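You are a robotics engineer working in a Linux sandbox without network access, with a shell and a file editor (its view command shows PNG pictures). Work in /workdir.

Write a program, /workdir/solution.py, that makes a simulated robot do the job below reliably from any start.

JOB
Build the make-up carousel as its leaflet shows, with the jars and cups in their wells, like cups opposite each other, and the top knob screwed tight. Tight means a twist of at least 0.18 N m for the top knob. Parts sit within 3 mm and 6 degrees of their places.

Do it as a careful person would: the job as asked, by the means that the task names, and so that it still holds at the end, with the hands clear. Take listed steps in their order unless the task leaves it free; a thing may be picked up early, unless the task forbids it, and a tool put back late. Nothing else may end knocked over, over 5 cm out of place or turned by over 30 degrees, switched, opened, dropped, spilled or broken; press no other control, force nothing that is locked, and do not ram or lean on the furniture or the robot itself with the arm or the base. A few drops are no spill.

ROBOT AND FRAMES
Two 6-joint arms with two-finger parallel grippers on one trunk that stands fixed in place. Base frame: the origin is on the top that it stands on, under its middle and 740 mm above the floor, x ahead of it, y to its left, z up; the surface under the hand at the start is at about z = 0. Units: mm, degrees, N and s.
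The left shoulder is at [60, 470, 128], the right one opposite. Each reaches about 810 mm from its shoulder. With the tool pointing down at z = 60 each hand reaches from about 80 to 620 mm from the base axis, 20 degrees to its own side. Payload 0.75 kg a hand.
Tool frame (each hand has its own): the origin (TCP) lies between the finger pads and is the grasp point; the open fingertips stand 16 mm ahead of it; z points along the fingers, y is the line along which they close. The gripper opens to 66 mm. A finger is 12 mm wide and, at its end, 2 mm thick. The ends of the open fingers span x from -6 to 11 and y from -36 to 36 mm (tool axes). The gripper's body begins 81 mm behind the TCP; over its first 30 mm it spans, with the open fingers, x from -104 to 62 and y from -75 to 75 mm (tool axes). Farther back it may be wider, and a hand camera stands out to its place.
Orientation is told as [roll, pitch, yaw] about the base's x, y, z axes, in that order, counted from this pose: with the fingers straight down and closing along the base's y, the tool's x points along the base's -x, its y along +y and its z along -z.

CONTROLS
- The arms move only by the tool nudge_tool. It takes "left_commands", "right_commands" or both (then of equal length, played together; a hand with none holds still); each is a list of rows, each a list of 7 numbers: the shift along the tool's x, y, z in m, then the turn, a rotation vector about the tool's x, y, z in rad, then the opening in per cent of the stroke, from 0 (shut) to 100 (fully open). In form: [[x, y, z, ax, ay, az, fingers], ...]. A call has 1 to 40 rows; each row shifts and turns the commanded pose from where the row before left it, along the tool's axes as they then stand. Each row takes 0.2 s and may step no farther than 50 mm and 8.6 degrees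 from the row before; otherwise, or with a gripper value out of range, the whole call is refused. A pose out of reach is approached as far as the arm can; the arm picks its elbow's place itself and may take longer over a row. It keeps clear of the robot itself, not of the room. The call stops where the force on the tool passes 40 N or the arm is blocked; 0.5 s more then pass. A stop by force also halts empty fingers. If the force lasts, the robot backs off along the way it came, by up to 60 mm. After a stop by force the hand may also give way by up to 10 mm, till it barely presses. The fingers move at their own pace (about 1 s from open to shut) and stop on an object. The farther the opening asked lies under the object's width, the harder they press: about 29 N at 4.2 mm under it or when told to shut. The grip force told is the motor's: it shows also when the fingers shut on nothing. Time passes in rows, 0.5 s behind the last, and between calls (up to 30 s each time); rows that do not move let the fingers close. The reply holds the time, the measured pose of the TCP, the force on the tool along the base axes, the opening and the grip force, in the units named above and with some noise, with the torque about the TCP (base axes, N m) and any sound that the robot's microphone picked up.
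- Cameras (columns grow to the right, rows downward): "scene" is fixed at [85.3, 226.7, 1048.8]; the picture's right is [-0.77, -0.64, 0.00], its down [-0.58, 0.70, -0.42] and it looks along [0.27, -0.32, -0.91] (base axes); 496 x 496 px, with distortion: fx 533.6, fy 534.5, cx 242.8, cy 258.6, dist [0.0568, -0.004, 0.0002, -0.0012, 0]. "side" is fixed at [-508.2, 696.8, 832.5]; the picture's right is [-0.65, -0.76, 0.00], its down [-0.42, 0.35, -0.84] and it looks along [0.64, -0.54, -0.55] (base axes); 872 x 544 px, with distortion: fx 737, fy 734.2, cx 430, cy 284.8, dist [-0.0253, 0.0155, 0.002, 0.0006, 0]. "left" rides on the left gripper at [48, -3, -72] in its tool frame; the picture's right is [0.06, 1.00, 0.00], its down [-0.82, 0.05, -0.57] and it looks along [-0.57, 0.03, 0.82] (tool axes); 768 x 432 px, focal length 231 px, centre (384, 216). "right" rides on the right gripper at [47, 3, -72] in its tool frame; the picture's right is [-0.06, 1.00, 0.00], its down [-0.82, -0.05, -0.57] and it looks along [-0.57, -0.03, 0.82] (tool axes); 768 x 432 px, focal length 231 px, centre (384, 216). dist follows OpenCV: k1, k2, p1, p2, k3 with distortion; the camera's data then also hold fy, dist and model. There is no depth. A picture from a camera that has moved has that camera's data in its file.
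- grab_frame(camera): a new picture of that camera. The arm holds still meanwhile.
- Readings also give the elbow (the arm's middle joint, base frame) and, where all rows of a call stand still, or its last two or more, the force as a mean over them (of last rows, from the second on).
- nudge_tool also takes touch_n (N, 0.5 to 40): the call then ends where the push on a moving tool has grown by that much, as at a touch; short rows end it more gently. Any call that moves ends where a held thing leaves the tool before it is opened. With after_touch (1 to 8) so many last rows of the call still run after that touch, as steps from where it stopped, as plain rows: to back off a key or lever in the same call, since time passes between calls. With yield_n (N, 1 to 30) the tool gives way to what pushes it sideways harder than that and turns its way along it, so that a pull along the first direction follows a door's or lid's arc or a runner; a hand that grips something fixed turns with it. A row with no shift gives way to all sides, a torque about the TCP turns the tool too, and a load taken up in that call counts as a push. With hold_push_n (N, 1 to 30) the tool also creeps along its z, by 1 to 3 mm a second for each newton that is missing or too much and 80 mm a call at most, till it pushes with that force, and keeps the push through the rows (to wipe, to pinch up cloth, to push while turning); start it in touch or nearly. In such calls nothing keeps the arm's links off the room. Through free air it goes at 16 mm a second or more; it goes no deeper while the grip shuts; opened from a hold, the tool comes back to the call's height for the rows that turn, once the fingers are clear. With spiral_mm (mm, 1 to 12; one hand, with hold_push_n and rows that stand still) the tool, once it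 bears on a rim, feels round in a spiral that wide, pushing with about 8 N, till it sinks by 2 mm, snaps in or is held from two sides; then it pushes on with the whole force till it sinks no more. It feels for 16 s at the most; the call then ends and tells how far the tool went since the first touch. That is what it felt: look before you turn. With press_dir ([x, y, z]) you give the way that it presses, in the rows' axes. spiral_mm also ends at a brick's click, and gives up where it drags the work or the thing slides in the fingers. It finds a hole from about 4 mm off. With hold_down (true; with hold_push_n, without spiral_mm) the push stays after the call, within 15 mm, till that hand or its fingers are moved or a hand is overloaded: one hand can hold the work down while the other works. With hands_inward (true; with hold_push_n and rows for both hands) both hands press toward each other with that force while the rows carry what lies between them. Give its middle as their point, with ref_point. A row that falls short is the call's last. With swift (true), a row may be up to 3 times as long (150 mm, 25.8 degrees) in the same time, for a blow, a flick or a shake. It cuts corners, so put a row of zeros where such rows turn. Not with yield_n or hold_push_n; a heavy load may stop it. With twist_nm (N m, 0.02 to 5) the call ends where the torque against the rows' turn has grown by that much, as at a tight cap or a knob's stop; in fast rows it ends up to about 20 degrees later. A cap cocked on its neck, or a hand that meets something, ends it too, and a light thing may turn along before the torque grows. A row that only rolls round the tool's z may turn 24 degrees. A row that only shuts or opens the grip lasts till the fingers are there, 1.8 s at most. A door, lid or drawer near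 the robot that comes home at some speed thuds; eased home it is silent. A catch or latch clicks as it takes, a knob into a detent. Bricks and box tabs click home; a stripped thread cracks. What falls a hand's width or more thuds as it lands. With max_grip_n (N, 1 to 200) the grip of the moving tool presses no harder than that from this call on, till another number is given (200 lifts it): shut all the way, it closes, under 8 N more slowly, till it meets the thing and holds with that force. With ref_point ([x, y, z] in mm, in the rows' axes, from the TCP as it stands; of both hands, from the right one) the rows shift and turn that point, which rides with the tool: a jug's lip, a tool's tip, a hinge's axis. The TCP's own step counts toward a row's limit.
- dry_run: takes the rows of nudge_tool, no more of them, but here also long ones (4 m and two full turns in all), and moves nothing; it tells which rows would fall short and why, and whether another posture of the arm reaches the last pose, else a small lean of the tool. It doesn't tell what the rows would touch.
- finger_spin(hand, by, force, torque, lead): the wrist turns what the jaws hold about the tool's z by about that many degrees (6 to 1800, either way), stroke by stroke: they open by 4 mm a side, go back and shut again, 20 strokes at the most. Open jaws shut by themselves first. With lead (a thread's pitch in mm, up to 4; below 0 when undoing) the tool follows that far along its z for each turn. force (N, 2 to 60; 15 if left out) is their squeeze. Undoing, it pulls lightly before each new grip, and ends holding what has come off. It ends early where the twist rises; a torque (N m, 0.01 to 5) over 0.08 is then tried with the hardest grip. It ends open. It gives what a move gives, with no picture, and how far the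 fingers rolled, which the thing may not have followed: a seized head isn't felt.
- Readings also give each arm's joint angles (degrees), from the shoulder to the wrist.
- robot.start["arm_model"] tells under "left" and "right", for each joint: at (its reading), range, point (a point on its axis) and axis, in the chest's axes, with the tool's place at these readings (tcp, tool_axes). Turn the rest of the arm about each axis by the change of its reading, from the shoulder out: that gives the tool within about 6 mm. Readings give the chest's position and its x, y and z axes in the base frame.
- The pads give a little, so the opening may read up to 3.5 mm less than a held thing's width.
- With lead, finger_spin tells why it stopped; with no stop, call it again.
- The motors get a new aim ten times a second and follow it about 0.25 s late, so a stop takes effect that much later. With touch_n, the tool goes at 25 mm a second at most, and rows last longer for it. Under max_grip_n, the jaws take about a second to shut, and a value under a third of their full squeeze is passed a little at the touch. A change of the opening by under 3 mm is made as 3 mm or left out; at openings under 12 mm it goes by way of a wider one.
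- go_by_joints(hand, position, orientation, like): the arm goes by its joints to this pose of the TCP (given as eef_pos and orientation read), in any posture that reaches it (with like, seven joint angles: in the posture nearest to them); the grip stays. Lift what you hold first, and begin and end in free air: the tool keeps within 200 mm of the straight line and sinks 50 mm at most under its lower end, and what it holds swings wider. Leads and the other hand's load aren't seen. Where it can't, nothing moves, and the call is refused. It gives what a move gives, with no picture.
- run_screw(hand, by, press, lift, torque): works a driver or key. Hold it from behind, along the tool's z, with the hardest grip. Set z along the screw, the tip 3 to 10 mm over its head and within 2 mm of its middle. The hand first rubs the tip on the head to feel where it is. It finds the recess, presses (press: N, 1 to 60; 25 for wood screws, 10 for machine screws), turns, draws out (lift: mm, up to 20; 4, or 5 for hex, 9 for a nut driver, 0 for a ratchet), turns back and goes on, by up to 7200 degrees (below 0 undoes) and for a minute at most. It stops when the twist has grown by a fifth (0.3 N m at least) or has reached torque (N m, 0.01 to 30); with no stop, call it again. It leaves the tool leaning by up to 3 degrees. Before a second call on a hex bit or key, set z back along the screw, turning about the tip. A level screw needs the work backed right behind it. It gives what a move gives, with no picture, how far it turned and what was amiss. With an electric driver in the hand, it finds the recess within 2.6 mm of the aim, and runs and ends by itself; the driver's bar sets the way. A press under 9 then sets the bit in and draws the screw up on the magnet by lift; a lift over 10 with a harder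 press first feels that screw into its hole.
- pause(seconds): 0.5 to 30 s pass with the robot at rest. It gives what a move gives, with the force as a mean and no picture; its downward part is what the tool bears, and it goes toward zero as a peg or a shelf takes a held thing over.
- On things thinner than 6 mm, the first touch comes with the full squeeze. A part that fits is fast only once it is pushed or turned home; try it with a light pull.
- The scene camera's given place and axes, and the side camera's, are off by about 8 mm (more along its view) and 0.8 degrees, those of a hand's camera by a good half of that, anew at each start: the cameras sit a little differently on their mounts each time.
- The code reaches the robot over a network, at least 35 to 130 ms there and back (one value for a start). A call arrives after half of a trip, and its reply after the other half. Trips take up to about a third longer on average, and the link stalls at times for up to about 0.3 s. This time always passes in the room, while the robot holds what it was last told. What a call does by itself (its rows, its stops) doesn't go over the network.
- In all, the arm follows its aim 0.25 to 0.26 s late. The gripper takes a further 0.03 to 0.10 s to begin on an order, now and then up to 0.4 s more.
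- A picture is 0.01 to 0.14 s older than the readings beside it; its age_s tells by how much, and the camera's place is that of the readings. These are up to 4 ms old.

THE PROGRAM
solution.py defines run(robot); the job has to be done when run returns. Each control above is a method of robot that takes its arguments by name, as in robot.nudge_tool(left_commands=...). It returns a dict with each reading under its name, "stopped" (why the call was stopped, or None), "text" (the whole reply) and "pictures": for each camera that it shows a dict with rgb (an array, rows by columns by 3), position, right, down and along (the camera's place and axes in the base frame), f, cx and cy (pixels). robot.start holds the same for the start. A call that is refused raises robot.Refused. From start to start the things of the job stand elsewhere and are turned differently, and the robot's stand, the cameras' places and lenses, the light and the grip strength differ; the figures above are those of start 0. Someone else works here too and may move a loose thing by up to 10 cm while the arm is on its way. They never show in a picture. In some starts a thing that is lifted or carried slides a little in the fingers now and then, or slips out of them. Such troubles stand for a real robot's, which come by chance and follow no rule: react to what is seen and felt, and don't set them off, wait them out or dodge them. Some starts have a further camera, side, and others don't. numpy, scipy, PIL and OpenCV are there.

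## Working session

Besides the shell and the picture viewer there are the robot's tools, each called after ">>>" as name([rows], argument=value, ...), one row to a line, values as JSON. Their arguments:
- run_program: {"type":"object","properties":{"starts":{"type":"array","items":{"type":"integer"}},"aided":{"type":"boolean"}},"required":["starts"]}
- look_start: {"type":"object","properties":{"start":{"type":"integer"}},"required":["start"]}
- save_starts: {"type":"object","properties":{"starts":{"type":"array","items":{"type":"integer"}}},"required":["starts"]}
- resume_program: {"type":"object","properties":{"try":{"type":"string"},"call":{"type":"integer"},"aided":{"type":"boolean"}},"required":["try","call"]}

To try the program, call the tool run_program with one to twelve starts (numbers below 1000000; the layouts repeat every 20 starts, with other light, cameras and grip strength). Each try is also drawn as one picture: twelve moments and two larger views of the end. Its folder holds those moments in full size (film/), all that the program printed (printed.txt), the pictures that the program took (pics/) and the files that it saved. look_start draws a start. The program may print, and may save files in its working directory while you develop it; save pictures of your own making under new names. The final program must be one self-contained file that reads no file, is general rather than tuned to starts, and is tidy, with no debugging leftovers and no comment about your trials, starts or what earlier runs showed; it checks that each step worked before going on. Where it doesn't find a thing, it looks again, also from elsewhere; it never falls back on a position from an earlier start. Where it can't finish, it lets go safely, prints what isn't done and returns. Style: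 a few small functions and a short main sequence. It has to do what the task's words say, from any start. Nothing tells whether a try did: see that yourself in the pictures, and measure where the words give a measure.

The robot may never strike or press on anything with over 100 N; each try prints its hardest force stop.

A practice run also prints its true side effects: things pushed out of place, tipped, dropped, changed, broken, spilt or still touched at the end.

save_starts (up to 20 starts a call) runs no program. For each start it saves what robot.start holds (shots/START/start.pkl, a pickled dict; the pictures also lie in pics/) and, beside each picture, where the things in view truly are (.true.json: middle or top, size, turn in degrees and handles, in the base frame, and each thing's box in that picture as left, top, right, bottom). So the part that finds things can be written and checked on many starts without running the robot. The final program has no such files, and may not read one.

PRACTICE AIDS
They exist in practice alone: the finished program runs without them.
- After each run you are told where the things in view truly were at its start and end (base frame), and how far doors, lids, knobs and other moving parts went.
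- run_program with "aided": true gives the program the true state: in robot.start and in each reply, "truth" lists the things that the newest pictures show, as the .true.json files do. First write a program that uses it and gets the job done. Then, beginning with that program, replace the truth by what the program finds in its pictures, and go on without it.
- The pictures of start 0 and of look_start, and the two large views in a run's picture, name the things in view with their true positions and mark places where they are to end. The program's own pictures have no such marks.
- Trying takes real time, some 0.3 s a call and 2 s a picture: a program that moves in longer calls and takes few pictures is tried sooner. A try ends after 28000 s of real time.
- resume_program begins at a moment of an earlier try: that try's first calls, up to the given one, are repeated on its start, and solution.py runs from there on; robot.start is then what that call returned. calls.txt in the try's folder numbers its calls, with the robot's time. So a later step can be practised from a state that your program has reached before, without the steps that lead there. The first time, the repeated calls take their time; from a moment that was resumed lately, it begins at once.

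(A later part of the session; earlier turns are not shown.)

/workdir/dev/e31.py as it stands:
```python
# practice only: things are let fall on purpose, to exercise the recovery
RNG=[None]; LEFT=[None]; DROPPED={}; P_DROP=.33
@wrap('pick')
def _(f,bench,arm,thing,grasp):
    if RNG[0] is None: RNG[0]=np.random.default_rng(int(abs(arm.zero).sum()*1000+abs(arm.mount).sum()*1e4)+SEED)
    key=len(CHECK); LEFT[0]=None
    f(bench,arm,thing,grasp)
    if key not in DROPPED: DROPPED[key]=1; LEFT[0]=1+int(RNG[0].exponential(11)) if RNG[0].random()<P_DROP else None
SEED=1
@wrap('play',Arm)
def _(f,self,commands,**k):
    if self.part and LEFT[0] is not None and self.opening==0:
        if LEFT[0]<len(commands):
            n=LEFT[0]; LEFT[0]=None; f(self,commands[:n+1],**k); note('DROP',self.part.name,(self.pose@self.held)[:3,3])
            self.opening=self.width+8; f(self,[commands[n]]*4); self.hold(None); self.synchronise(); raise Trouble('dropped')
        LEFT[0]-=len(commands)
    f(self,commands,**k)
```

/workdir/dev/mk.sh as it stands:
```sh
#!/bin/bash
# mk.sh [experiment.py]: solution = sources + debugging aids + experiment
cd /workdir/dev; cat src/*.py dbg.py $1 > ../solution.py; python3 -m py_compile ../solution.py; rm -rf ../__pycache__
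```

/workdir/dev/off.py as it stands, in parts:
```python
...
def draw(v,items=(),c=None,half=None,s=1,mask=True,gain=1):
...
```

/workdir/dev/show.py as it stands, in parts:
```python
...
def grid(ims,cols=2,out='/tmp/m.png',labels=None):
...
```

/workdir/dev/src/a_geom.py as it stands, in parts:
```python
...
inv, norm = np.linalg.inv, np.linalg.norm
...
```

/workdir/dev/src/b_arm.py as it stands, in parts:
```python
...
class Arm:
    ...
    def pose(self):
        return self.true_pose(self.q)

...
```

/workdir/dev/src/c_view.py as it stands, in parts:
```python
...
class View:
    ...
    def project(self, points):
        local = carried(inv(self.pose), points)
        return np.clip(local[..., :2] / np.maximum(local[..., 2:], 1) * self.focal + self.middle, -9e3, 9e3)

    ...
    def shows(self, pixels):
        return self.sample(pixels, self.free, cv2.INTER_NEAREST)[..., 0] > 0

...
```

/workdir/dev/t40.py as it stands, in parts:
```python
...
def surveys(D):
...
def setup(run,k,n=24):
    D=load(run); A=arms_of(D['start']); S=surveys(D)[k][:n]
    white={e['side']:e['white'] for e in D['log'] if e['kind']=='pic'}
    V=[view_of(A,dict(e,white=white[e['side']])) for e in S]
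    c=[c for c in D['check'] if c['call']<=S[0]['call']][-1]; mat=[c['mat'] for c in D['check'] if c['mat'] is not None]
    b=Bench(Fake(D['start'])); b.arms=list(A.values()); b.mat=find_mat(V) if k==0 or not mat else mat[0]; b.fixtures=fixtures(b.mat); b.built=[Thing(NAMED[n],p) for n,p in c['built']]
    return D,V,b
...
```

```bash
cd /workdir/dev; sed -n '709,712p' ../runs/037_start113/calls.txt | cut -c1-150; echo "resume('037_start113',19)" > e40.py; ./mk.sh e40.py
```

```text
709 1435.0 s nudge_tool
710 1435.0 s grab_frame
711 1443.2 s nudge_tool
712 1444.0 s go_by_joints
```

>>> resume_program(try="037_start113", call=710)

```text
start 113: the program ran to its end; ended at 1935 s after 274 calls; force stops 0; side effects: none; picture: runs/038_start113/film.png
truly, at the start (base frame, mm): carousel foot middle [390.0, 15.0, 91.0], turned -90.0 degrees; bearing ring middle [380.0, 387.0, 13.0], turned 110.0 degrees; spacer sleeve middle [440.0, 390.0, 16.0], turned -90.0 degrees; collar middle [282.0, 15.0, 13.0], turned 60.0 degrees; large tier middle [425.0, 240.0, 39.0], turned -90.0 degrees; small tier middle [418.0, -184.0, 29.0], turned -150.0 degrees; divider middle [365.0, -335.0, 31.0], turned -90.0 degrees; powder jar middle [280.0, 145.0, 23.0], turned -90.0 degrees; tall cup middle [290.0, -115.0, 27.0], turned -90.0 degrees; divider middle [410.0, -335.0, 31.0], turned -90.0 degrees; powder jar middle [280.0, 210.0, 23.0], turned -90.0 degrees; low cup middle [277.0, -197.0, 21.0], turned 136.0 degrees; divider middle [455.0, -335.0, 31.0], turned -90.0 degrees; powder jar middle [296.0, 264.0, 23.0], turned -162.0 degrees; tall cup middle [230.0, -362.0, 23.0], turned -100.0 degrees; divider middle [500.0, -335.0, 31.0], turned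 -90.0 degrees
truly, at the end (base frame, mm): carousel foot middle [162.0, -3.0, 83.0], turned 164.0 degrees; bearing ring middle [162.0, -4.0, 19.0], turned 18.0 degrees; spacer sleeve middle [162.0, -3.0, 94.0], turned 177.0 degrees; collar middle [161.0, -4.0, 148.0], turned 144.0 degrees; large tier middle [162.0, -3.0, 55.0], turned 16.0 degrees; small tier middle [162.0, -3.0, 123.0], turned -164.0 degrees; divider middle [148.0, 45.0, 48.0], turned -73.0 degrees; powder jar middle [189.0, 46.0, 42.0], turned 32.0 degrees; tall cup middle [123.0, 17.0, 125.0], turned 2.0 degrees; divider middle [115.0, -17.0, 48.0], turned 16.0 degrees; powder jar middle [114.0, 24.0, 42.0], turned -20.0 degrees; low cup middle [182.0, 34.0, 119.0], turned 137.0 degrees; divider middle [177.0, -50.0, 48.0], turned 107.0 degrees; powder jar middle [211.0, -29.0, 42.0], turned -151.0 degrees; tall cup middle [199.0, -24.0, 125.0], turned -150.0 degrees; divider middle [210.0, 11.0, 48.0], turned 16.0 degrees
.08
   sight #811 [0.1 -0.1 -0.7 0.1 0.0 0.0] 0.92 1.00
   settle 2 [-0.6 0.4 1.1]
   grip 29.10 23.40
 stroke 0.49 175.78 ft 0.07
   sight #829 [-0.1 -0.3 -0.5 -0.0 0.0 -0.0] 0.91 1.00
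   settle 2 [-0.6 0.2 1.2]
   grip 28.50 23.30
 stroke 0.56 175.27 ft 0.07
   sight #847 [-0.0 -0.1 -0.4 0.0 -0.0 -0.0] 0.94 1.00
   settle 2 [-0.3 0.1 2.7]
   grip 29.10 22.50
 stroke 0.42 174.83 ft 0.07
   sight #865 [-0.1 -0.0 -0.6 0.1 0.0 -0.0] 0.93 1.00
   settle 2 [-0.4 0.5 2.4]
   grip 28.50 22.90
 stroke 0.51 174.19 ft 0.06
   sight #883 [0.1 -0.0 -0.6 0.1 -0.0 -0.0] 0.92 1.00
   settle 3 [-0.3 0.8 2.2]
   grip 29.10 23.60
 stroke 0.57 173.56 ft 0.06
   sight #902 [-0.3 -0.4 -0.5 0.0 -0.0 0.0] 0.91 1.00
   settle 4 [0.4 0.6 1.4]
   grip 28.50 22.70
 stroke 0.57 173.11 ft 0.08
   sight #922 [-0.2 -0.1 -0.5 0.0 0.0 -0.0] 0.91 1.00
   settle 4 [-0.4 -0.1 4.0]
   grip 29.10 22.40
 stroke 0.77 172.56 ft 0.06
   sight #942 [0.0 -0.2 -0.7 0.1 0.0 -0.0] 0.93 1.00
   settle 5 [-0.2 -0.0 2.5]
   grip 28.50 22.70
 stroke 2.08 171.90 ft 0.27
   sight #969 [0.4 -0.1 -0.2 -0.1 0.0 0.0] 0.91 1.00
   settle 1 [-0.5 0.3 -2.9]
   grip 29.10 23.80
 stroke 2.34 171.72 ft 0.31
   sight #979 [-0.3 0.5 -0.2 0.0 0.0 -0.0] 0.91 1.00
The carousel is built and its knob is tight.



................................................................................................................................................................................................................................................................................................................................................................................................................................................................................................................................................................................................................................................................................................................................................................................................................................................................................................................................................................................................................................................................................................................................................................................................................................................
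SUMMARY t 1934.9 cpu 5 steps 20
```

```bash
cd /workdir/dev; grep -n 'SNUG' src/i_job.py; rm -rf src_bak8; cp -r src src_bak8; sed -i 's/P_DROP=.33/P_DROP=.25/' e31.py; ./mk.sh e31.py; tail -22 ../solution.py | head -8; ls ../runs | tail -3; df -h /workdir | tail -1
```

```text
7:SNUG, TIGHT = 1.2, 2.2  # degrees by which the wrist trails its command at twists of 0.12 and 0.3 N m
231:        if most > SNUG:
258:        if lag > SNUG:
    finally:
        pickle.dump(dict(per=14,start=start,log=LOG,check=CHECK,notes=NOTES),open('log.pkl','wb'))
        print('\n'*3+'.'*1200+'\nSUMMARY t',CLOCK[0],'cpu',round(time.process_time()),'steps',len(CHECK)); print('\n'.join(NOTES)[-1500:])
@wrap('accept',Bench)
def _(f,bench,fit): FITS[:]=[fit]; return f(bench,fit)
# practice only: things are let fall on purpose, to exercise the recovery
RNG=[None]; LEFT=[None]; DROPPED={}; P_DROP=.25
@wrap('pick')
037_start122
037_start123
038_start113
/dev/vda        252G  7.3G   74G   9% /
```

>>> run_program(starts=[4,46,115,118,109,112])

```text
start 4: the program ran to its end; ended at 5584 s after 2352 calls; force stops 0; side effects: none; picture: runs/039_start4/film.png
truly, at the start (base frame, mm): carousel foot middle [421.0, 31.0, 91.0], turned -62.0 degrees; bearing ring middle [374.0, 409.0, 13.0], turned 50.0 degrees; spacer sleeve middle [479.0, 405.0, 16.0], turned 176.0 degrees; collar middle [272.0, 77.0, 13.0], turned -90.0 degrees; large tier middle [425.0, 240.0, 39.0], turned -90.0 degrees; small tier middle [440.0, -185.0, 29.0], turned -90.0 degrees; divider middle [365.0, -335.0, 31.0], turned -90.0 degrees; powder jar middle [278.0, 18.0, 23.0], turned 16.0 degrees; tall cup middle [314.0, -133.0, 27.0], turned -13.0 degrees; divider middle [410.0, -335.0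, 31.0], turned -90.0 degrees; powder jar middle [280.0, 210.0, 23.0], turned -90.0 degrees; low cup middle [297.0, -229.0, 21.0], turned 174.0 degrees; divider middle [455.0, -335.0, 31.0], turned -90.0 degrees; powder jar middle [280.0, 275.0, 23.0], turned -90.0 degrees; tall cup middle [119.0, -328.0, 19.0], turned 101.0 degrees; divider middle [500.0, -335.0, 31.0], turned -90.0 degrees
truly, at the end (base frame, mm): carousel foot middle [156.0, 6.0, 83.0], turned -46.0 degrees; bearing ring middle [156.0, 7.0, 19.0], turned -113.0 degrees; spacer sleeve middle [479.0, 405.0, 16.0], turned 176.0 degrees; collar middle [272.0, 77.0, 13.0], turned -90.0 degrees; large tier middle [155.0, 6.0, 55.0], turned 100.0 degrees; small tier middle [440.0, -185.0, 29.0], turned -90.0 degrees; divider middle [147.0, 54.0, 48.0], turned -80.0 degrees; powder jar middle [364.0, 67.0, 23.0], turned -44.0 degrees; tall cup middle [345.0, 4.0, 27.0], turned -3.0 degrees; divider middle [107.0, -3.0, 48.0], turned 10.0 degrees; powder jar middle [280.0, 210.0, 23.0], turned -90.0 degrees; low cup middle [297.0, -229.0, 21.0], turned 174.0 degrees; divider middle [164.0, -44.0, 48.0], turned 100.0 degrees; powder jar middle [280.0, 275.0, 23.0], turned -90.0 degrees; tall cup middle [119.0, -328.0, 19.0], turned 101.0 degrees; divider middle [276.0, -53.0, 22.0], turned 25.0 degrees
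....................................................................................................................................................................................................................................................................................................................................................................................................................................................................................................................................................................................................................................................................................................................................................................................................................................................................................................................................................................................................
SUMMARY t 5583.8 cpu 2326 steps 7
8.8] 50.35
4133#1751 rearrange divider [266.5 -38.7 8.8] 50.35
4183#1770 rearrange divider [266.5 -38.7 8.8] 50.35
4235#1790 set down: the build does not get on
4293#1830 rearrange divider [266.5 -39.1 8.9] 50.56
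4358#1852 rearrange divider [266.5 -39.1 8.9] 50.56
4406#1871 rearrange divider [266.5 -39.1 8.9] 50.56
4453#1890 rearrange divider [266.5 -39.1 8.9] 50.56
4501#1909 rearrange divider [266.5 -39.1 8.9] 50.56
4551#1929 rearrange divider [266.5 -39.1 8.9] 50.56
4599#1948 rearrange divider [266.5 -39.1 8.9] 50.56
4649#1968 rearrange divider [266.5 -39.1 8.9] 50.56
4702#1989 rearrange divider [266.5 -39.1 8.9] 50.56
4750#2008 rearrange divider [266.5 -39.1 8.9] 50.56
4804#2029 rearrange divider [266.5 -39.1 8.9] 50.56
4853#2048 rearrange divider [266.5 -39.1 8.9] 50.56
4902#2067 set down: the build does not get on
4960#2107 rearrange divider [266.1 -39.0 8.8] 50.66
5025#2129 rearrange divider [266.1 -39.0 8.8] 50.66
5074#2148 rearrange divider [266.1 -39.0 8.8] 50.66
5128#2169 rearrange divider [266.1 -39.0 8.8] 50.66
5177#2188 rearrange divider [266.1 -39.0 8.8] 50.66
5227#2207 rearrange divider [266.1 -39.0 8.8] 50.66
5280#2228 rearrange divider [266.1 -39.0 8.8] 50.66
5326#2247 rearrange divider [266.1 -39.0 8.8] 50.66
5381#2269 rearrange divider [266.1 -39.0 8.8] 50.66
5430#2289 rearrange divider [266.1 -39.0 8.8] 50.66
5478#2308 rearrange divider [266.1 -39.0 8.8] 50.66
5525#2327 rearrange divider [266.1 -39.0 8.8] 50.66
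5575#2347 set down: the build does not get on

start 46: the program ran to its end; ended at 2409 s after 1197 calls; force stops 0; side effects: none; picture: runs/039_start46/film.png
truly, at the start (base frame, mm): carousel foot middle [429.0, 36.0, 91.0], turned 161.0 degrees; bearing ring middle [179.0, 291.0, 5.0], turned -30.0 degrees; spacer sleeve middle [471.0, 404.0, 16.0], turned 115.0 degrees; collar middle [275.0, 93.0, 13.0], turned 138.0 degrees; large tier middle [425.0, 240.0, 39.0], turned -90.0 degrees; small tier middle [440.0, -185.0, 29.0], turned -90.0 degrees; divider middle [365.0, -335.0, 31.0], turned -90.0 degrees; powder jar middle [280.0, 145.0, 23.0], turned -90.0 degrees; tall cup middle [290.0, -115.0, 27.0], turned -90.0 degrees; divider middle [410.0, -335.0, 31.0], turned -90.0 degrees; powder jar middle [271.0, 206.0, 23.0], turned 85.0 degrees; low cup middle [321.0, -191.0, 21.0], turned -38.0 degrees; divider middle [455.0, -335.0, 31.0], turned -90.0 degrees; powder jar middle [280.0, 275.0, 23.0], turned -90.0 degrees; tall cup middle [234.0, -268.0, 24.0], turned 118.0 degrees; divider middle [500.0, -335.0, 31.0], turned -90.0 degrees
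truly, at the end (base frame, mm): carousel foot middle [160.0, -3.0, 83.0], turned 51.0 degrees; bearing ring middle [159.0, -2.0, 19.0], turned 167.0 degrees; spacer sleeve middle [160.0, -3.0, 94.0], turned 48.0 degrees; collar middle [160.0, -2.0, 148.0], turned 48.0 degrees; large tier middle [160.0, -3.0, 55.0], turned 121.0 degrees; small tier middle [160.0, -3.0, 123.0], turned -60.0 degrees; divider middle [186.0, -46.0, 48.0], turned -59.0 degrees; powder jar middle [106.0, 12.0, 42.0], turned 136.0 degrees; tall cup middle [149.0, -44.0, 125.0], turned -75.0 degrees; divider middle [118.0, -28.0, 48.0], turned -150.0 degrees; powder jar middle [146.0, -56.0, 42.0], turned -119.0 degrees; low cup middle [118.0, 8.0, 119.0], turned 177.0 degrees; divider middle [203.0, 22.0, 48.0], turned -149.0 degrees; powder jar middle [175.0, 51.0, 42.0], turned 24.0 degrees; tall cup middle [171.0, 39.0, 125.0], turned 169.0 degrees; divider middle [135.0, 41.0, 48.0], turned 121.0 degrees
 2.5]
   grip 28.60 25.50
 stroke 0.59 174.24 ft 0.07
   sight #1138 [0.2 -0.1 -0.7 -0.0 0.0 0.0] 0.92 1.00
   settle 2 [0.1 -0.4 0.8]
   grip 28.80 26.00
 stroke 0.64 173.54 ft 0.09
   sight #1156 [-0.5 0.4 -0.5 -0.1 -0.0 0.0] 0.90 1.00
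   settle 4 [0.1 0.4 3.2]
   grip 28.60 26.50
 stroke 0.77 173.04 ft 0.09
   sight #1176 [0.1 0.2 -0.6 -0.0 -0.0 -0.0] 0.91 1.00
   settle 2 [0.2 0.1 -0.6]
   grip 28.80 25.80
 stroke 2.51 172.47 ft 0.32
   sight #1192 [0.1 -0.2 0.1 0.1 0.0 0.0] 0.91 1.00
The carousel is built and its knob is tight.



................................................................................................................................................................................................................................................................................................................................................................................................................................................................................................................................................................................................................................................................................................................................................................................................................................................................................................................................................................................................................................................................................................................................................................................................................................................
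SUMMARY t 2409.0 cpu 329 steps 20
384#168 DROP divider [341.4 -286.0 79.0]
386#170 insert divider: dropped
442#210 rearrange divider [300.6 -267.6 10.2] 89.90
502#224 held divider [-1.4 1.0 -2.4 2.0 2.1 0.1] 0.91
511#229 rearrange divider [365.4 -11.5 43.2] 90.02
552#246 held divider [0.5 -0.1 2.5 0.3 -2.5 0.1] 0.67
1128#530 DROP spacer sleeve [443.5 361.1 73.6]
1131#532 insert spacer sleeve: dropped
1385#664 DROP tall cup [233.0 -218.4 80.5]
1387#666 insert tall cup: dropped
1446#706 rearrange tall cup [300.1 -233.4 46.5] 179.75
1511#725 rearrange tall cup [353.6 110.7 22.9] 86.85
1637#786 DROP low cup [257.4 -93.0 113.5]
1639#787 heard insert low cup heard: thud
1640#788 insert low cup: dropped
1837#900 rearrange top knob [273.9 -46.6 8.0] 0.00

start 115: the program ran to its end; ended at 2351 s after 1181 calls; force stops 0; side effects: none; picture: runs/039_start115/film.png
truly, at the start (base frame, mm): carousel foot middle [402.0, 37.0, 91.0], turned -173.0 degrees; bearing ring middle [350.0, 390.0, 13.0], turned -90.0 degrees; spacer sleeve middle [400.0, 395.0, 16.0], turned 92.0 degrees; collar middle [286.0, -52.0, 13.0], turned -65.0 degrees; large tier middle [425.0, 240.0, 39.0], turned -90.0 degrees; small tier middle [417.0, -187.0, 29.0], turned -117.0 degrees; divider middle [365.0, -335.0, 31.0], turned -90.0 degrees; powder jar middle [272.0, 119.0, 23.0], turned 179.0 degrees; tall cup middle [290.0, -115.0, 27.0], turned -90.0 degrees; divider middle [410.0, -335.0, 31.0], turned -90.0 degrees; powder jar middle [303.0, 199.0, 23.0], turned 95.0 degrees; low cup middle [290.0, -183.0, 21.0], turned -90.0 degrees; divider middle [455.0, -335.0, 31.0], turned -90.0 degrees; powder jar middle [300.0, 277.0, 23.0], turned 173.0 degrees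; tall cup middle [153.0, -347.0, 19.0], turned 55.0 degrees; divider middle [500.0, -335.0, 31.0], turned -90.0 degrees
truly, at the end (base frame, mm): carousel foot middle [167.0, 4.0, 83.0], turned 75.0 degrees; bearing ring middle [166.0, 5.0, 19.0], turned -154.0 degrees; spacer sleeve middle [167.0, 5.0, 94.0], turned 19.0 degrees; collar middle [166.0, 4.0, 148.0], turned 100.0 degrees; large tier middle [167.0, 4.0, 55.0], turned -93.0 degrees; small tier middle [167.0, 5.0, 123.0], turned -94.0 degrees; divider middle [170.0, 55.0, 48.0], turned -93.0 degrees; powder jar middle [130.0, 45.0, 42.0], turned 52.0 degrees; tall cup middle [139.0, 37.0, 125.0], turned -46.0 degrees; divider middle [216.0, 1.0, 48.0], turned 177.0 degrees; powder jar middle [204.0, -37.0, 42.0], turned 87.0 degrees; low cup middle [199.0, 32.0, 119.0], turned -109.0 degrees; divider middle [116.0, 7.0, 48.0], turned -3.0 degrees; powder jar middle [126.0, -33.0, 42.0], turned 73.0 degrees; tall cup middle [194.0, -27.0, 125.0], turned -56.0 degrees; divider middle [164.0, -47.0, 48.0], turned -94.0 degrees
.00
   settle 2 [0.2 -0.4 2.3]
   grip 28.50 21.90
 stroke 0.74 173.75 ft 0.08
   sight #1084 [-0.1 0.0 -0.8 0.1 0.1 -0.0] 0.88 1.00
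   settle 3 [-0.5 -0.7 0.3]
   grip 29.00 22.00
 stroke 0.66 172.90 ft 0.06
   sight #1103 [-0.1 0.3 -0.3 0.1 0.1 -0.0] 0.89 1.00
   settle 2 [0.3 0.0 1.2]
   grip 28.50 22.10
 stroke 0.75 172.57 ft 0.10
   sight #1121 [-0.2 0.4 -0.6 0.1 0.1 0.0] 0.92 1.00
   settle 2 [0.1 -0.3 2.1]
   grip 29.10 22.30
 stroke 1.86 171.94 ft 0.29
   sight #1142 [1.0 -1.2 -0.5 -0.0 0.1 0.0] 0.90 1.00
   settle 1 [-0.1 0.1 -2.1]
   grip 29.00 22.20
 stroke 1.79 171.47 ft 0.21
   sight #1156 [1.6 -0.5 0.6 0.2 0.0 0.0] 0.92 1.00
   settle 2 [-0.3 0.1 -1.0]
   grip 29.00 22.50
 stroke 1.85 172.02 ft 0.24
   sight #1176 [2.7 -1.4 -0.7 0.1 -0.1 -0.0] 0.89 1.00
The carousel is built and its knob is tight.



................................................................................................................................................................................................................................................................................................................................................................................................................................................................................................................................................................................................................................................................................................................................................................................................................................................................................................................................................................................................................................................................................................................................................................................................................................................
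SUMMARY t 2350.5 cpu 215 steps 20
223#97 held foot [-1.2 -0.1 -2.2 -0.4 1.4 -0.0] 0.88
260#116 insert bearing ring: the carousel is no longer there
462#224 DROP large tier [368.6 182.9 75.8]
465#226 insert large tier: dropped
993#472 pick powder jar: the powder jar is no longer there
1141#553 held powder jar [0.8 -0.9 -2.2 -1.5 -1.5 -0.0] 0.90
1388#675 DROP tall cup [271.5 -101.4 74.2]
1390#677 insert tall cup: dropped
1717#849 rearrange top knob [284.2 -3.8 8.0] 0.00

start 118: the program ran to its end; ended at 1969 s after 971 calls; force stops 0; side effects: none; picture: runs/039_start118/film.png
truly, at the start (base frame, mm): carousel foot middle [390.0, 15.0, 91.0], turned -90.0 degrees; bearing ring middle [377.0, 419.0, 13.0], turned -80.0 degrees; spacer sleeve middle [480.0, 409.0, 16.0], turned 144.0 degrees; collar middle [291.0, 99.0, 13.0], turned -24.0 degrees; large tier middle [425.0, 240.0, 39.0], turned -90.0 degrees; small tier middle [440.0, -185.0, 29.0], turned -90.0 degrees; divider middle [365.0, -335.0, 31.0], turned -90.0 degrees; powder jar middle [278.0, 2.0, 23.0], turned -14.0 degrees; tall cup middle [290.0, -115.0, 27.0], turned -90.0 degrees; divider middle [410.0, -335.0, 31.0], turned -90.0 degrees; powder jar middle [280.0, 210.0, 23.0], turned -90.0 degrees; low cup middle [335.0, -254.0, 21.0], turned -20.0 degrees; divider middle [455.0, -335.0, 31.0], turned -90.0 degrees; powder jar middle [280.0, 275.0, 23.0], turned -90.0 degrees; tall cup middle [159.0, -259.0, 19.0], turned -104.0 degrees; divider middle [500.0, -335.0, 31.0], turned -90.0 degrees
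truly, at the end (base frame, mm): carousel foot middle [159.0, 12.0, 83.0], turned 164.0 degrees; bearing ring middle [160.0, 12.0, 19.0], turned 112.0 degrees; spacer sleeve middle [159.0, 12.0, 94.0], turned -18.0 degrees; collar middle [159.0, 12.0, 148.0], turned -36.0 degrees; large tier middle [159.0, 11.0, 55.0], turned -102.0 degrees; small tier middle [160.0, 12.0, 123.0], turned -15.0 degrees; divider middle [208.0, 0.0, 48.0], turned 168.0 degrees; powder jar middle [206.0, 41.0, 42.0], turned -3.0 degrees; tall cup middle [138.0, 49.0, 125.0], turned -28.0 degrees; divider middle [169.0, 60.0, 48.0], turned 77.0 degrees; powder jar middle [190.0, -36.0, 42.0], turned -106.0 degrees; low cup middle [196.0, 34.0, 119.0], turned -31.0 degrees; divider middle [149.0, -37.0, 48.0], turned -103.0 degrees; powder jar middle [112.0, -19.0, 42.0], turned 163.0 degrees; tall cup middle [181.0, -25.0, 125.0], turned -44.0 degrees; divider middle [111.0, 22.0, 48.0], turned 168.0 degrees
 32.80
 stroke 0.82 176.23 ft 0.09
   sight #842 [-0.1 0.3 -0.7 0.1 -0.1 -0.0] 0.92 1.00
   settle 2 [-0.3 -0.6 2.7]
   grip 28.80 32.40
 stroke 0.50 175.51 ft 0.07
   sight #860 [0.0 -0.2 -0.6 0.1 -0.1 0.0] 0.96 1.00
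   settle 2 [-0.0 0.0 3.6]
   grip 28.20 32.90
 stroke 0.44 174.91 ft 0.06
   sight #878 [0.1 -0.1 -0.4 0.2 -0.0 -0.0] 0.88 1.00
   settle 2 [-0.4 -0.3 3.3]
   grip 29.10 33.10
 stroke 0.73 174.52 ft 0.07
   sight #896 [-0.1 0.1 -0.5 0.1 0.0 0.0] 0.90 1.00
   settle 2 [0.2 0.0 2.7]
   grip 28.20 33.20
 stroke 0.58 174.03 ft 0.06
   sight #914 [-0.1 0.1 -0.8 0.2 0.0 -0.0] 0.92 1.00
   settle 2 [0.6 -0.1 2.2]
   grip 28.80 32.90
 stroke 0.56 173.26 ft 0.07
   sight #932 [-0.1 0.3 -0.6 0.1 -0.0 0.0] 0.88 1.00
   settle 2 [-0.7 -0.2 1.3]
   grip 28.20 33.40
 stroke 0.85 172.64 ft 0.12
   sight #950 [-0.5 0.3 -0.4 0.1 -0.1 0.0] 0.89 1.00
   settle 3 [0.1 -0.5 3.3]
   grip 28.80 32.70
 stroke 2.25 172.20 ft 0.36
   sight #966 [0.2 0.0 -0.0 0.1 0.1 0.0] 0.95 1.00
The carousel is built and its knob is tight.



................................................................................................................................................................................................................................................................................................................................................................................................................................................................................................................................................................................................................................................................................................................................................................................................................................................................................................................................................................................................................................................................................................................................................................................................................................................
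SUMMARY t 1969.2 cpu 203 steps 20
422#200 DROP divider [339.1 -252.8 77.9]
424#202 insert divider: dropped
480#242 rearrange divider [387.8 -303.9 22.1] 89.51
548#262 rearrange divider [365.2 -11.2 43.1] 90.00
595#280 held divider [-1.3 -1.3 -2.0 0.4 -0.5 0.1] 0.95

start 109: the program ran to its end; ended at 2028 s after 1016 calls; force stops 0; side effects: none; picture: runs/039_start109/film.png
truly, at the start (base frame, mm): carousel foot middle [450.0, 2.0, 91.0], turned -89.0 degrees; bearing ring middle [130.0, 223.0, 5.0], turned -97.0 degrees; spacer sleeve middle [440.0, 390.0, 16.0], turned -90.0 degrees; collar middle [331.0, 84.0, 13.0], turned 19.0 degrees; large tier middle [425.0, 240.0, 39.0], turned -90.0 degrees; small tier middle [397.0, -193.0, 29.0], turned 172.0 degrees; divider middle [365.0, -335.0, 31.0], turned -90.0 degrees; powder jar middle [273.0, -47.0, 23.0], turned -13.0 degrees; tall cup middle [290.0, -115.0, 27.0], turned -90.0 degrees; divider middle [410.0, -335.0, 31.0], turned -90.0 degrees; powder jar middle [280.0, 210.0, 23.0], turned -90.0 degrees; low cup middle [285.0, -196.0, 21.0], turned -160.0 degrees; divider middle [455.0, -335.0, 31.0], turned -90.0 degrees; powder jar middle [280.0, 275.0, 23.0], turned -90.0 degrees; tall cup middle [286.0, -362.0, 27.0], turned 51.0 degrees; divider middle [500.0, -335.0, 31.0], turned -90.0 degrees
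truly, at the end (base frame, mm): carousel foot middle [157.0, 0.0, 83.0], turned -39.0 degrees; bearing ring middle [158.0, 1.0, 19.0], turned -81.0 degrees; spacer sleeve middle [158.0, 0.0, 94.0], turned -162.0 degrees; collar middle [157.0, 1.0, 148.0], turned -56.0 degrees; large tier middle [158.0, 1.0, 55.0], turned 87.0 degrees; small tier middle [157.0, 1.0, 123.0], turned -92.0 degrees; divider middle [108.0, 3.0, 48.0], turned -3.0 degrees; powder jar middle [195.0, -41.0, 42.0], turned -21.0 degrees; tall cup middle [128.0, 32.0, 125.0], turned -49.0 degrees; divider middle [161.0, 50.0, 48.0], turned 87.0 degrees; powder jar middle [199.0, 38.0, 42.0], turned -7.0 degrees; low cup middle [189.0, 31.0, 119.0], turned -157.0 degrees; divider middle [155.0, -50.0, 48.0], turned 88.0 degrees; powder jar middle [120.0, 42.0, 42.0], turned 82.0 degrees; tall cup middle [186.0, -31.0, 125.0], turned 165.0 degrees; divider middle [208.0, -1.0, 48.0], turned -3.0 degrees
1 -0.8 0.0 -0.1 -0.0] 0.92 1.00
   settle 3 [0.1 -0.4 2.6]
   grip 28.40 27.30
 stroke 0.65 175.43 ft 0.07
   sight #905 [0.1 -0.2 -0.6 -0.0 0.0 -0.0] 0.90 1.00
   settle 3 [-0.3 -0.9 2.5]
   grip 29.00 27.00
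 stroke 0.73 174.80 ft 0.06
   sight #924 [0.1 -0.1 -0.4 0.1 0.0 -0.0] 0.89 1.00
   settle 2 [-0.2 0.9 2.1]
   grip 28.60 27.10
 stroke 0.63 174.38 ft 0.08
   sight #942 [0.0 0.2 -0.5 0.1 0.0 -0.0] 0.85 1.00
   settle 2 [-0.1 0.3 2.3]
   grip 29.00 27.30
 stroke 0.67 173.86 ft 0.09
   sight #960 [-0.2 0.0 -0.7 0.0 0.0 0.0] 0.90 1.00
   settle 5 [-0.2 -0.2 0.9]
   grip 28.30 27.20
 stroke 0.69 173.20 ft 0.06
   sight #981 [0.1 -0.2 -0.8 -0.0 0.0 0.0] 0.89 1.00
   settle 3 [-0.6 0.1 2.2]
   grip 29.00 27.10
 stroke 1.05 172.43 ft 0.11
   sight #1000 [-0.0 0.1 -0.3 0.1 -0.0 -0.0] 0.88 1.00
   settle 2 [-0.2 0.3 2.1]
   grip 28.40 27.30
 stroke 2.45 172.08 ft 0.32
   sight #1011 [-0.1 0.2 0.0 -0.0 0.0 0.0] 0.92 1.00
The carousel is built and its knob is tight.



................................................................................................................................................................................................................................................................................................................................................................................................................................................................................................................................................................................................................................................................................................................................................................................................................................................................................................................................................................................................................................................................................................................................................................................................................................................
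SUMMARY t 2027.6 cpu 249 steps 20
298#140 DROP bearing ring [162.2 2.3 180.0]
299#141 heard insert bearing ring heard: thud
300#142 insert bearing ring: dropped
913#437 DROP powder jar [121.4 -38.0 45.5]
916#439 insert powder jar: dropped
1092#526 DROP small tier [366.1 -157.6 74.7]
1095#528 insert small tier: dropped

start 112: the program ran to its end; ended at 2421 s after 1217 calls; force stops 0; side effects: none; picture: runs/039_start112/film.png
truly, at the start (base frame, mm): carousel foot middle [390.0, 15.0, 91.0], turned -90.0 degrees; bearing ring middle [350.0, 390.0, 13.0], turned -90.0 degrees; spacer sleeve middle [455.0, 416.0, 16.0], turned 8.0 degrees; collar middle [334.0, -122.0, 13.0], turned -49.0 degrees; large tier middle [425.0, 240.0, 39.0], turned -90.0 degrees; small tier middle [440.0, -185.0, 29.0], turned -90.0 degrees; divider middle [365.0, -335.0, 31.0], turned -90.0 degrees; powder jar middle [273.0, 119.0, 23.0], turned -87.0 degrees; tall cup middle [280.0, -109.0, 27.0], turned -117.0 degrees; divider middle [410.0, -335.0, 31.0], turned -90.0 degrees; powder jar middle [280.0, 210.0, 23.0], turned -90.0 degrees; low cup middle [322.0, -270.0, 21.0], turned -92.0 degrees; divider middle [455.0, -335.0, 31.0], turned -90.0 degrees; powder jar middle [288.0, 263.0, 23.0], turned -46.0 degrees; tall cup middle [108.0, -307.0, 19.0], turned 19.0 degrees; divider middle [500.0, -335.0, 31.0], turned -90.0 degrees
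truly, at the end (base frame, mm): carousel foot middle [162.0, 8.0, 83.0], turned 163.0 degrees; bearing ring middle [162.0, 8.0, 19.0], turned 107.0 degrees; spacer sleeve middle [162.0, 7.0, 94.0], turned -160.0 degrees; collar middle [163.0, 7.0, 148.0], turned -15.0 degrees; large tier middle [163.0, 7.0, 55.0], turned -108.0 degrees; small tier middle [163.0, 7.0, 123.0], turned -17.0 degrees; divider middle [210.0, -8.0, 48.0], turned 163.0 degrees; powder jar middle [188.0, -42.0, 42.0], turned -89.0 degrees; tall cup middle [143.0, 45.0, 125.0], turned -39.0 degrees; divider middle [178.0, 54.0, 48.0], turned 72.0 degrees; powder jar middle [212.0, 33.0, 42.0], turned -144.0 degrees; low cup middle [201.0, 28.0, 119.0], turned -103.0 degrees; divider middle [148.0, -40.0, 48.0], turned -107.0 degrees; powder jar middle [114.0, -19.0, 42.0], turned -159.0 degrees; tall cup middle [183.0, -30.0, 125.0], turned -124.0 degrees; divider middle [116.0, 22.0, 48.0], turned 163.0 degrees
 0.87 1.00
   settle 3 [-0.5 0.2 -0.5]
   grip 29.00 24.10
 stroke 0.66 172.36 ft 0.08
   sight #1178 [-0.0 0.3 -0.5 0.1 -0.0 -0.0] 0.87 1.00
   settle 2 [0.9 -0.3 -0.6]
   grip 28.40 24.00
 stroke 2.15 171.83 ft 0.32
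   sight #1202 [0.8 -0.5 -0.8 -0.0 -0.0 -0.0] 0.74 1.00
   settle 1 [0.6 -0.5 0.3]
   grip 29.00 24.00
 stroke 2.25 171.02 ft 0.32
   sight #1212 [0.3 -0.2 0.3 0.1 0.0 0.0] 0.90 1.00
The carousel is built and its knob is tight.



................................................................................................................................................................................................................................................................................................................................................................................................................................................................................................................................................................................................................................................................................................................................................................................................................................................................................................................................................................................................................................................................................................................................................................................................................................................
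SUMMARY t 2420.8 cpu 362 steps 20
406#192 DROP divider [179.0 -69.4 141.6]
408#193 heard insert divider heard: thud
409#194 insert divider: dropped
465#234 rearrange divider [179.6 -134.5 3.2] 91.96
528#249 held divider [-0.2 -2.1 -1.7 -0.4 -0.1 0.5] 0.88
536#254 rearrange divider [398.7 56.5 43.5] 89.86
665#318 DROP divider [255.7 -144.7 77.6]
667#320 insert divider: dropped
722#360 rearrange divider [206.5 -126.6 4.4] 81.79
797#380 rearrange divider [397.9 57.9 43.8] 89.89
1080#514 DROP powder jar [233.0 163.0 74.2]
1083#516 insert powder jar: dropped
1138#556 rearrange powder jar [150.1 205.5 29.5] 179.93
1214#580 rearrange powder jar [414.0 81.0 25.9] 92.39
1255#595 held powder jar [-0.3 0.2 -4.0 0.4 -0.8 -0.0] 1.00
1814#878 DROP top knob [284.8 -121.1 93.9]
1816#879 heard insert top knob heard: thud
1816#880 insert top knob: dropped
```

```bash
cd /workdir/dev; grep -n -E '^!!|^survey| pick | set down|^STEP' ../runs/039_start4/printed.txt | cut -c1-260 | sed -n '1,200p' | awk 'NR>=14' | head -70
```

```text
41: pick bearing ring left [371.1 408.9 8.0] tilt 0.00 lean 12.00 yaw 79.99 t 365.10
55:STEP 2 call 203 t 424.50
58: pick large tier left [421.9 239.6 8.0] tilt 0.00 lean 0.00 yaw -30.04 t 429.50
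71:STEP 3 call 230 t 476.00
73: pick divider right [360.8 -334.5 11.0] tilt 0.00 lean 10.00 yaw 89.87 t 476.00
89:STEP 4 call 262 t 554.30
91: pick divider right [405.8 -334.8 11.0] tilt 0.00 lean 10.00 yaw 89.92 t 554.30
107:STEP 5 call 295 t 629.70
115: pick divider right [450.7 -334.7 11.0] tilt 0.00 lean 10.00 yaw 89.98 t 656.40
128:!! 706#332 held divider [0.2 -0.1 -3.0 0.8 -0.7 1.6] 0.85
140:!! 754#354 divider x3
143:STEP 6 call 359 t 762.20
151: pick divider right [496.3 -334.7 11.0] tilt 0.00 lean 10.00 yaw -89.24 t 789.10
158:!! 814#383 DROP divider [263.8 -53.0 80.9]
159:!! 817#385 insert divider: dropped
161:survey 14 pictures [241.5 -403.5] [520.5 433.5] sma(436,-184,8) tal(114,-326,0) tal(309,-132,8) low(274,-366,8) low(292,-228,8) jar(272,17,8) jar(281,376,8) jar(277,274,8) jar(277,209,8) kno(286,-75,8) sle(476,404,8) col(268,76,8) div(266,-39,9/49)
163:!! 874#425 rearrange divider [266.2 -39.8 9.3] 49.48
164: pick powder jar left [272.3 17.4 8.0] tilt 0.00 lean 0.00 yaw 0.01 t 874.30
170: set down [360.0 66.0 8.0]
176:!! 942#447 rearrange divider [266.2 -39.8 9.3] 49.48
177: pick tall cup right [309.9 -132.3 8.0] tilt 0.00 lean 0.00 yaw 60.00 t 942.60
183: set down [342.0 3.0 8.0]
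189:!! 1003#470 rearrange divider [266.2 -39.8 9.3] 49.48
190: pick tall cup left [343.0 4.0 8.4] tilt 0.00 lean 0.00 yaw -60.00 t 1003.90
196: set down [342.0 3.0 8.0]
202:!! 1064#492 rearrange divider [266.2 -39.8 9.3] 49.48
203: pick tall cup left [341.5 2.4 7.6] tilt 0.00 lean 0.00 yaw -60.00 t 1064.20
209: set down [342.0 3.0 8.0]
215:!! 1112#511 rearrange divider [266.2 -39.8 9.3] 49.48
216: pick tall cup left [342.1 3.0 8.2] tilt 0.00 lean 0.00 yaw -60.00 t 1112.90
222: set down [342.0 3.0 8.0]
228:!! 1161#530 rearrange divider [266.2 -39.8 9.3] 49.48
229: pick tall cup left [344.2 1.1 6.8] tilt 0.00 lean 0.00 yaw -60.00 t 1161.90
235: set down [342.0 3.0 8.0]
241:!! 1211#549 rearrange divider [266.2 -39.8 9.3] 49.48
242: pick tall cup left [343.2 1.6 7.5] tilt 0.00 lean 0.00 yaw -60.00 t 1211.00
248: set down [342.0 3.0 8.0]
254:!! 1268#572 rearrange divider [266.2 -39.8 9.3] 49.48
255: pick tall cup left [343.3 2.6 7.7] tilt 0.00 lean 0.00 yaw -60.00 t 1268.60
261: set down [342.0 3.0 8.0]
267:!! 1317#591 rearrange divider [266.2 -39.8 9.3] 49.48
268: pick tall cup left [342.6 3.3 7.8] tilt 0.00 lean 0.00 yaw -60.00 t 1317.40
274: set down [342.0 3.0 8.0]
280:!! 1367#610 rearrange divider [266.2 -39.8 9.3] 49.48
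281: pick tall cup left [343.2 2.0 7.4] tilt 0.00 lean 0.00 yaw -60.00 t 1367.50
287: set down [342.0 3.0 8.0]
293:!! 1422#631 rearrange divider [266.2 -39.8 9.3] 49.48
294: pick tall cup left [343.5 1.1 7.9] tilt 0.00 lean 0.00 yaw -60.00 t 1422.30
300: set down [342.0 3.0 8.0]
306:!! 1472#650 rearrange divider [266.2 -39.8 9.3] 49.48
307: pick tall cup left [343.3 1.9 6.6] tilt 0.00 lean 0.00 yaw -59.99 t 1472.10
313: set down [342.0 3.0 8.0]
318:!! 1520#669 set down: the build does not get on
320:survey 14 pictures [241.5 -403.5] [520.5 433.5] sma(435,-185,8) tal(341,3,8) tal(114,-327,0) low(292,-228,8) low(274,-366,8) jar(276,209,8) jar(360,66,8) jar(277,274,8) jar(282,376,8) sle(475,404,8) col(268,76,8) div(266,-39,9/49) kno(484,-349,24/62)
322:!! 1582#709 rearrange divider [266.0 -39.9 9.4] 49.53
323: pick tall cup left [341.3 3.4 8.0] tilt 0.00 lean 0.00 yaw -59.99 t 1582.50
329: set down [342.0 3.0 8.0]
335:!! 1651#732 rearrange divider [266.0 -39.9 9.4] 49.53
336: pick tall cup left [342.5 1.6 7.6] tilt 0.00 lean 0.00 yaw -60.00 t 1651.20
342: set down [342.0 3.0 8.0]
348:!! 1698#751 rearrange divider [266.0 -39.9 9.4] 49.53
349: pick tall cup left [341.6 2.8 7.5] tilt 0.00 lean 0.00 yaw -60.00 t 1698.00
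355: set down [342.0 3.0 8.0]
361:!! 1743#770 rearrange divider [266.0 -39.9 9.4] 49.53
362: pick tall cup left [340.9 3.0 7.7] tilt 0.00 lean 0.00 yaw -60.00 t 1743.70
368: set down [342.0 3.0 8.0]
374:!! 1803#795 rearrange divider [266.0 -39.9 9.4] 49.53
375: pick tall cup left [342.3 2.1 7.6] tilt 0.00 lean 0.00 yaw -60.00 t 1803.80
381: set down [342.0 3.0 8.0]
387:!! 1851#814 rearrange divider [266.0 -39.9 9.4] 49.53
```

```bash
cd /workdir/dev; cat pv.py | head -30; cat off.py | head -60
```

```text
"""pv.py run call[:half[:scale]] ...: pictures with the logged fits (red: fit, cyan: guess)"""
import sys
from off import *
def pv(run,calls,half=(130,100),s=3,cols=2,outl=True):
    D=load(run); A=arms_of(D['start']); ims=[]
    for c in calls:
        e=[e for e in D['log'] if e['kind']=='pic' and e['call']==c][0]; v=view_of(A,e); items=[]
        for f in e['fits'][-1:]:
            p=NAMED[f['part']]
            items+=[(p.outline(carried(inv(T),v.pose[:3,3])),T) for T in (f['pose'],f['guess'])]
        ctr=Thing(p,f['pose']).middle() if e['fits'] else None
        ims.append(draw(v,items*outl,ctr,half,s,mask=False) if ctr is not None and half else draw(v,items*outl,mask=False))
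    grid(ims,cols,labels=calls)
if __name__=='__main__':
    a=sys.argv; pv(a[1],[int(x) for x in a[2].split(',')],*[eval(x) for x in a[3:]])
"""offline use of the sources"""
import glob
from scipy.optimize import least_squares
from show import load,grid,zoom
for f in sorted(glob.glob('/workdir/dev/src/*.py')): exec(compile(open(f).read(),f,'exec'))
exec(open('/workdir/dev/dbg.py').read())
def arms_of(start): return {s:Arm(Fake(start),s) for s in ('left','right')}
def view_of(arms,e,errors=True):
    if "rgb" not in e["pic"]: e=dict(e,pic=dict(e["pic"],rgb=cv2.imread(e["file"])[...,::-1]))
    if "white" in e: arms[e["side"]].white=e["white"]
    a=arms[e['side']]; a.q=e['q']; a.width=e.get('width',e.get('w'))
    if errors and 'errors' in e and len(e['errors'])==len(a.errors): a.errors=e['errors']
    return View(a,e['pic'])
def draw(v,items=(),c=None,half=None,s=1,mask=True,gain=1):
    im=np.clip(v.rgb*gain,0,255).astype(np.uint8)
    if c is None: c,half=(384,216),(384,216)
    elif len(c)==3: c=v.project(np.array(c,float))
    hx,hy=(half,half) if np.isscalar(half) else half
    if mask: im[cv2.morphologyEx(v.free,cv2.MORPH_GRADIENT,np.ones((2,2)))>0]=(0,255,0)
    im=zoom(im,c,half,s)
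    for (o,T),col in zip(items,itertools.cycle([(255,0,0),(0,255,255),(255,255,0),(255,0,255)])):
        for u in (v.project(carried(T,o[:,:3]))-[c[0]-hx,c[1]-hy])*s:
            if abs(u).max()<5000: cv2.circle(im,tuple(int(x) for x in np.round(u*8)),7,col,-1,cv2.LINE_AA,3)
    return im
class Kinematic:
    """robot stand-in: follows commands exactly, shows the start pictures"""
    class Refused(Exception): pass
    def __init__(s,n):
        s.start=pickle.load(open(f'/workdir/shots/{n}/start.pkl','rb')); s.r=dict(s.start); s.a=arms_of(s.start); s.T={k:a.reading for k,a in s.a.items()}; s.q={k:a.q for k,a in s.a.items()}; s.calls=0
    def put(s,k,T):
        a=s.a[k]; a.limits=np.array(s.start['arm_model'][k]['range'])[JOINTS].T; q=a.nearest(T,s.q[k])
        if norm(gap(T,a.chain(q)[0]))>1: print('cannot follow',k,T[:3,3],q)
        s.T[k]=T; s.q[k]=q; q=q+(q-a.slack(q)[0]); T=a.chain(q)[0]
        s.r=dict(s.r); s.r[k+'_eef_pos']=T[:3,3]; s.r[k+'_orientation']=Rotation.from_matrix((T@DOWN)[:3,:3]).as_euler('xyz',degrees=True); s.r[k+'_joint angles']=list(np.insert(q,2,0))
    def go_by_joints(s,hand,position,orientation,like):
        s.put(hand,frame(position,Rotation.from_euler('xyz',orientation,degrees=True).as_rotvec(degrees=True))@DOWN); return s.r
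    def nudge_tool(s,left_commands=None,right_commands=None,**kw):
        s.calls+=1
        for k,rows in (('left',left_commands),('right',right_commands)):
            for r in rows or []:
                assert norm(r[:3])<.05 and np.degrees(norm(r[3:6]))<8.6 or not any(r[:5]) and abs(np.degrees(r[5]))<24,r
                s.put(k,s.T[k]@frame(np.array(r[:3])*1000,np.degrees(r[3:6]))); s.r['time']+=.2
        s.r['time']+=.5
        for k,rows in (('left',left_commands),('right',right_commands)):
            if rows: s.r[k+'_grip_width']=rows[-1][6]*.66
        return s.r
    def finger_spin(s,**k): return dict(s.r,stopped='x',text='')
    def grab_frame(s,camera): return dict(pictures={camera:s.start['pictures'][camera]})
def measure(V,model,x,reaches=(6,4,2,1.5,1.5),faint=.03):
    """multi-view fit of model(x)->outline in world coordinates"""
    x=np.array(x,float); I=np.eye(4)
    for reach in reaches:
        O=model(x); obs=[]
        for v in V:
            n,d,st=v.edges(O,I,reach); ok=st>faint; obs.append((v,ok,n[ok],(v.project(O[:,:3])+d[:,None]*n)[ok]))
        def res(x):
            O=model(x); return np.concatenate([((v.project(O[ok,:3])-m)*n).sum(1) for v,ok,n,m in obs])
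        o=least_squares(res,x,loss='cauchy',f_scale=max(.3,reach/5)); x=o.x
    return x,np.median(abs(o.fun)).round(2),len(o.fun)
def line(a,b,sign,count=12):
```

```bash
cd /workdir/dev; cat > t70.py <<'E'
from t40 import *
D,V,b=setup('039_start4',int(sys.argv[1]),99)
c=np.array([272,-55,20.])
vs=sorted((v for v in V if v.shows(v.project(c[None])).all()),key=lambda v:norm(v.pose[:3,3]-c))[:6]
grid([draw(v,[],c,(70,55),3,mask=False,gain=1.4) for v in vs],3)
print(len(surveys(D)))
E
python3 t70.py 2
```

```text
9
```

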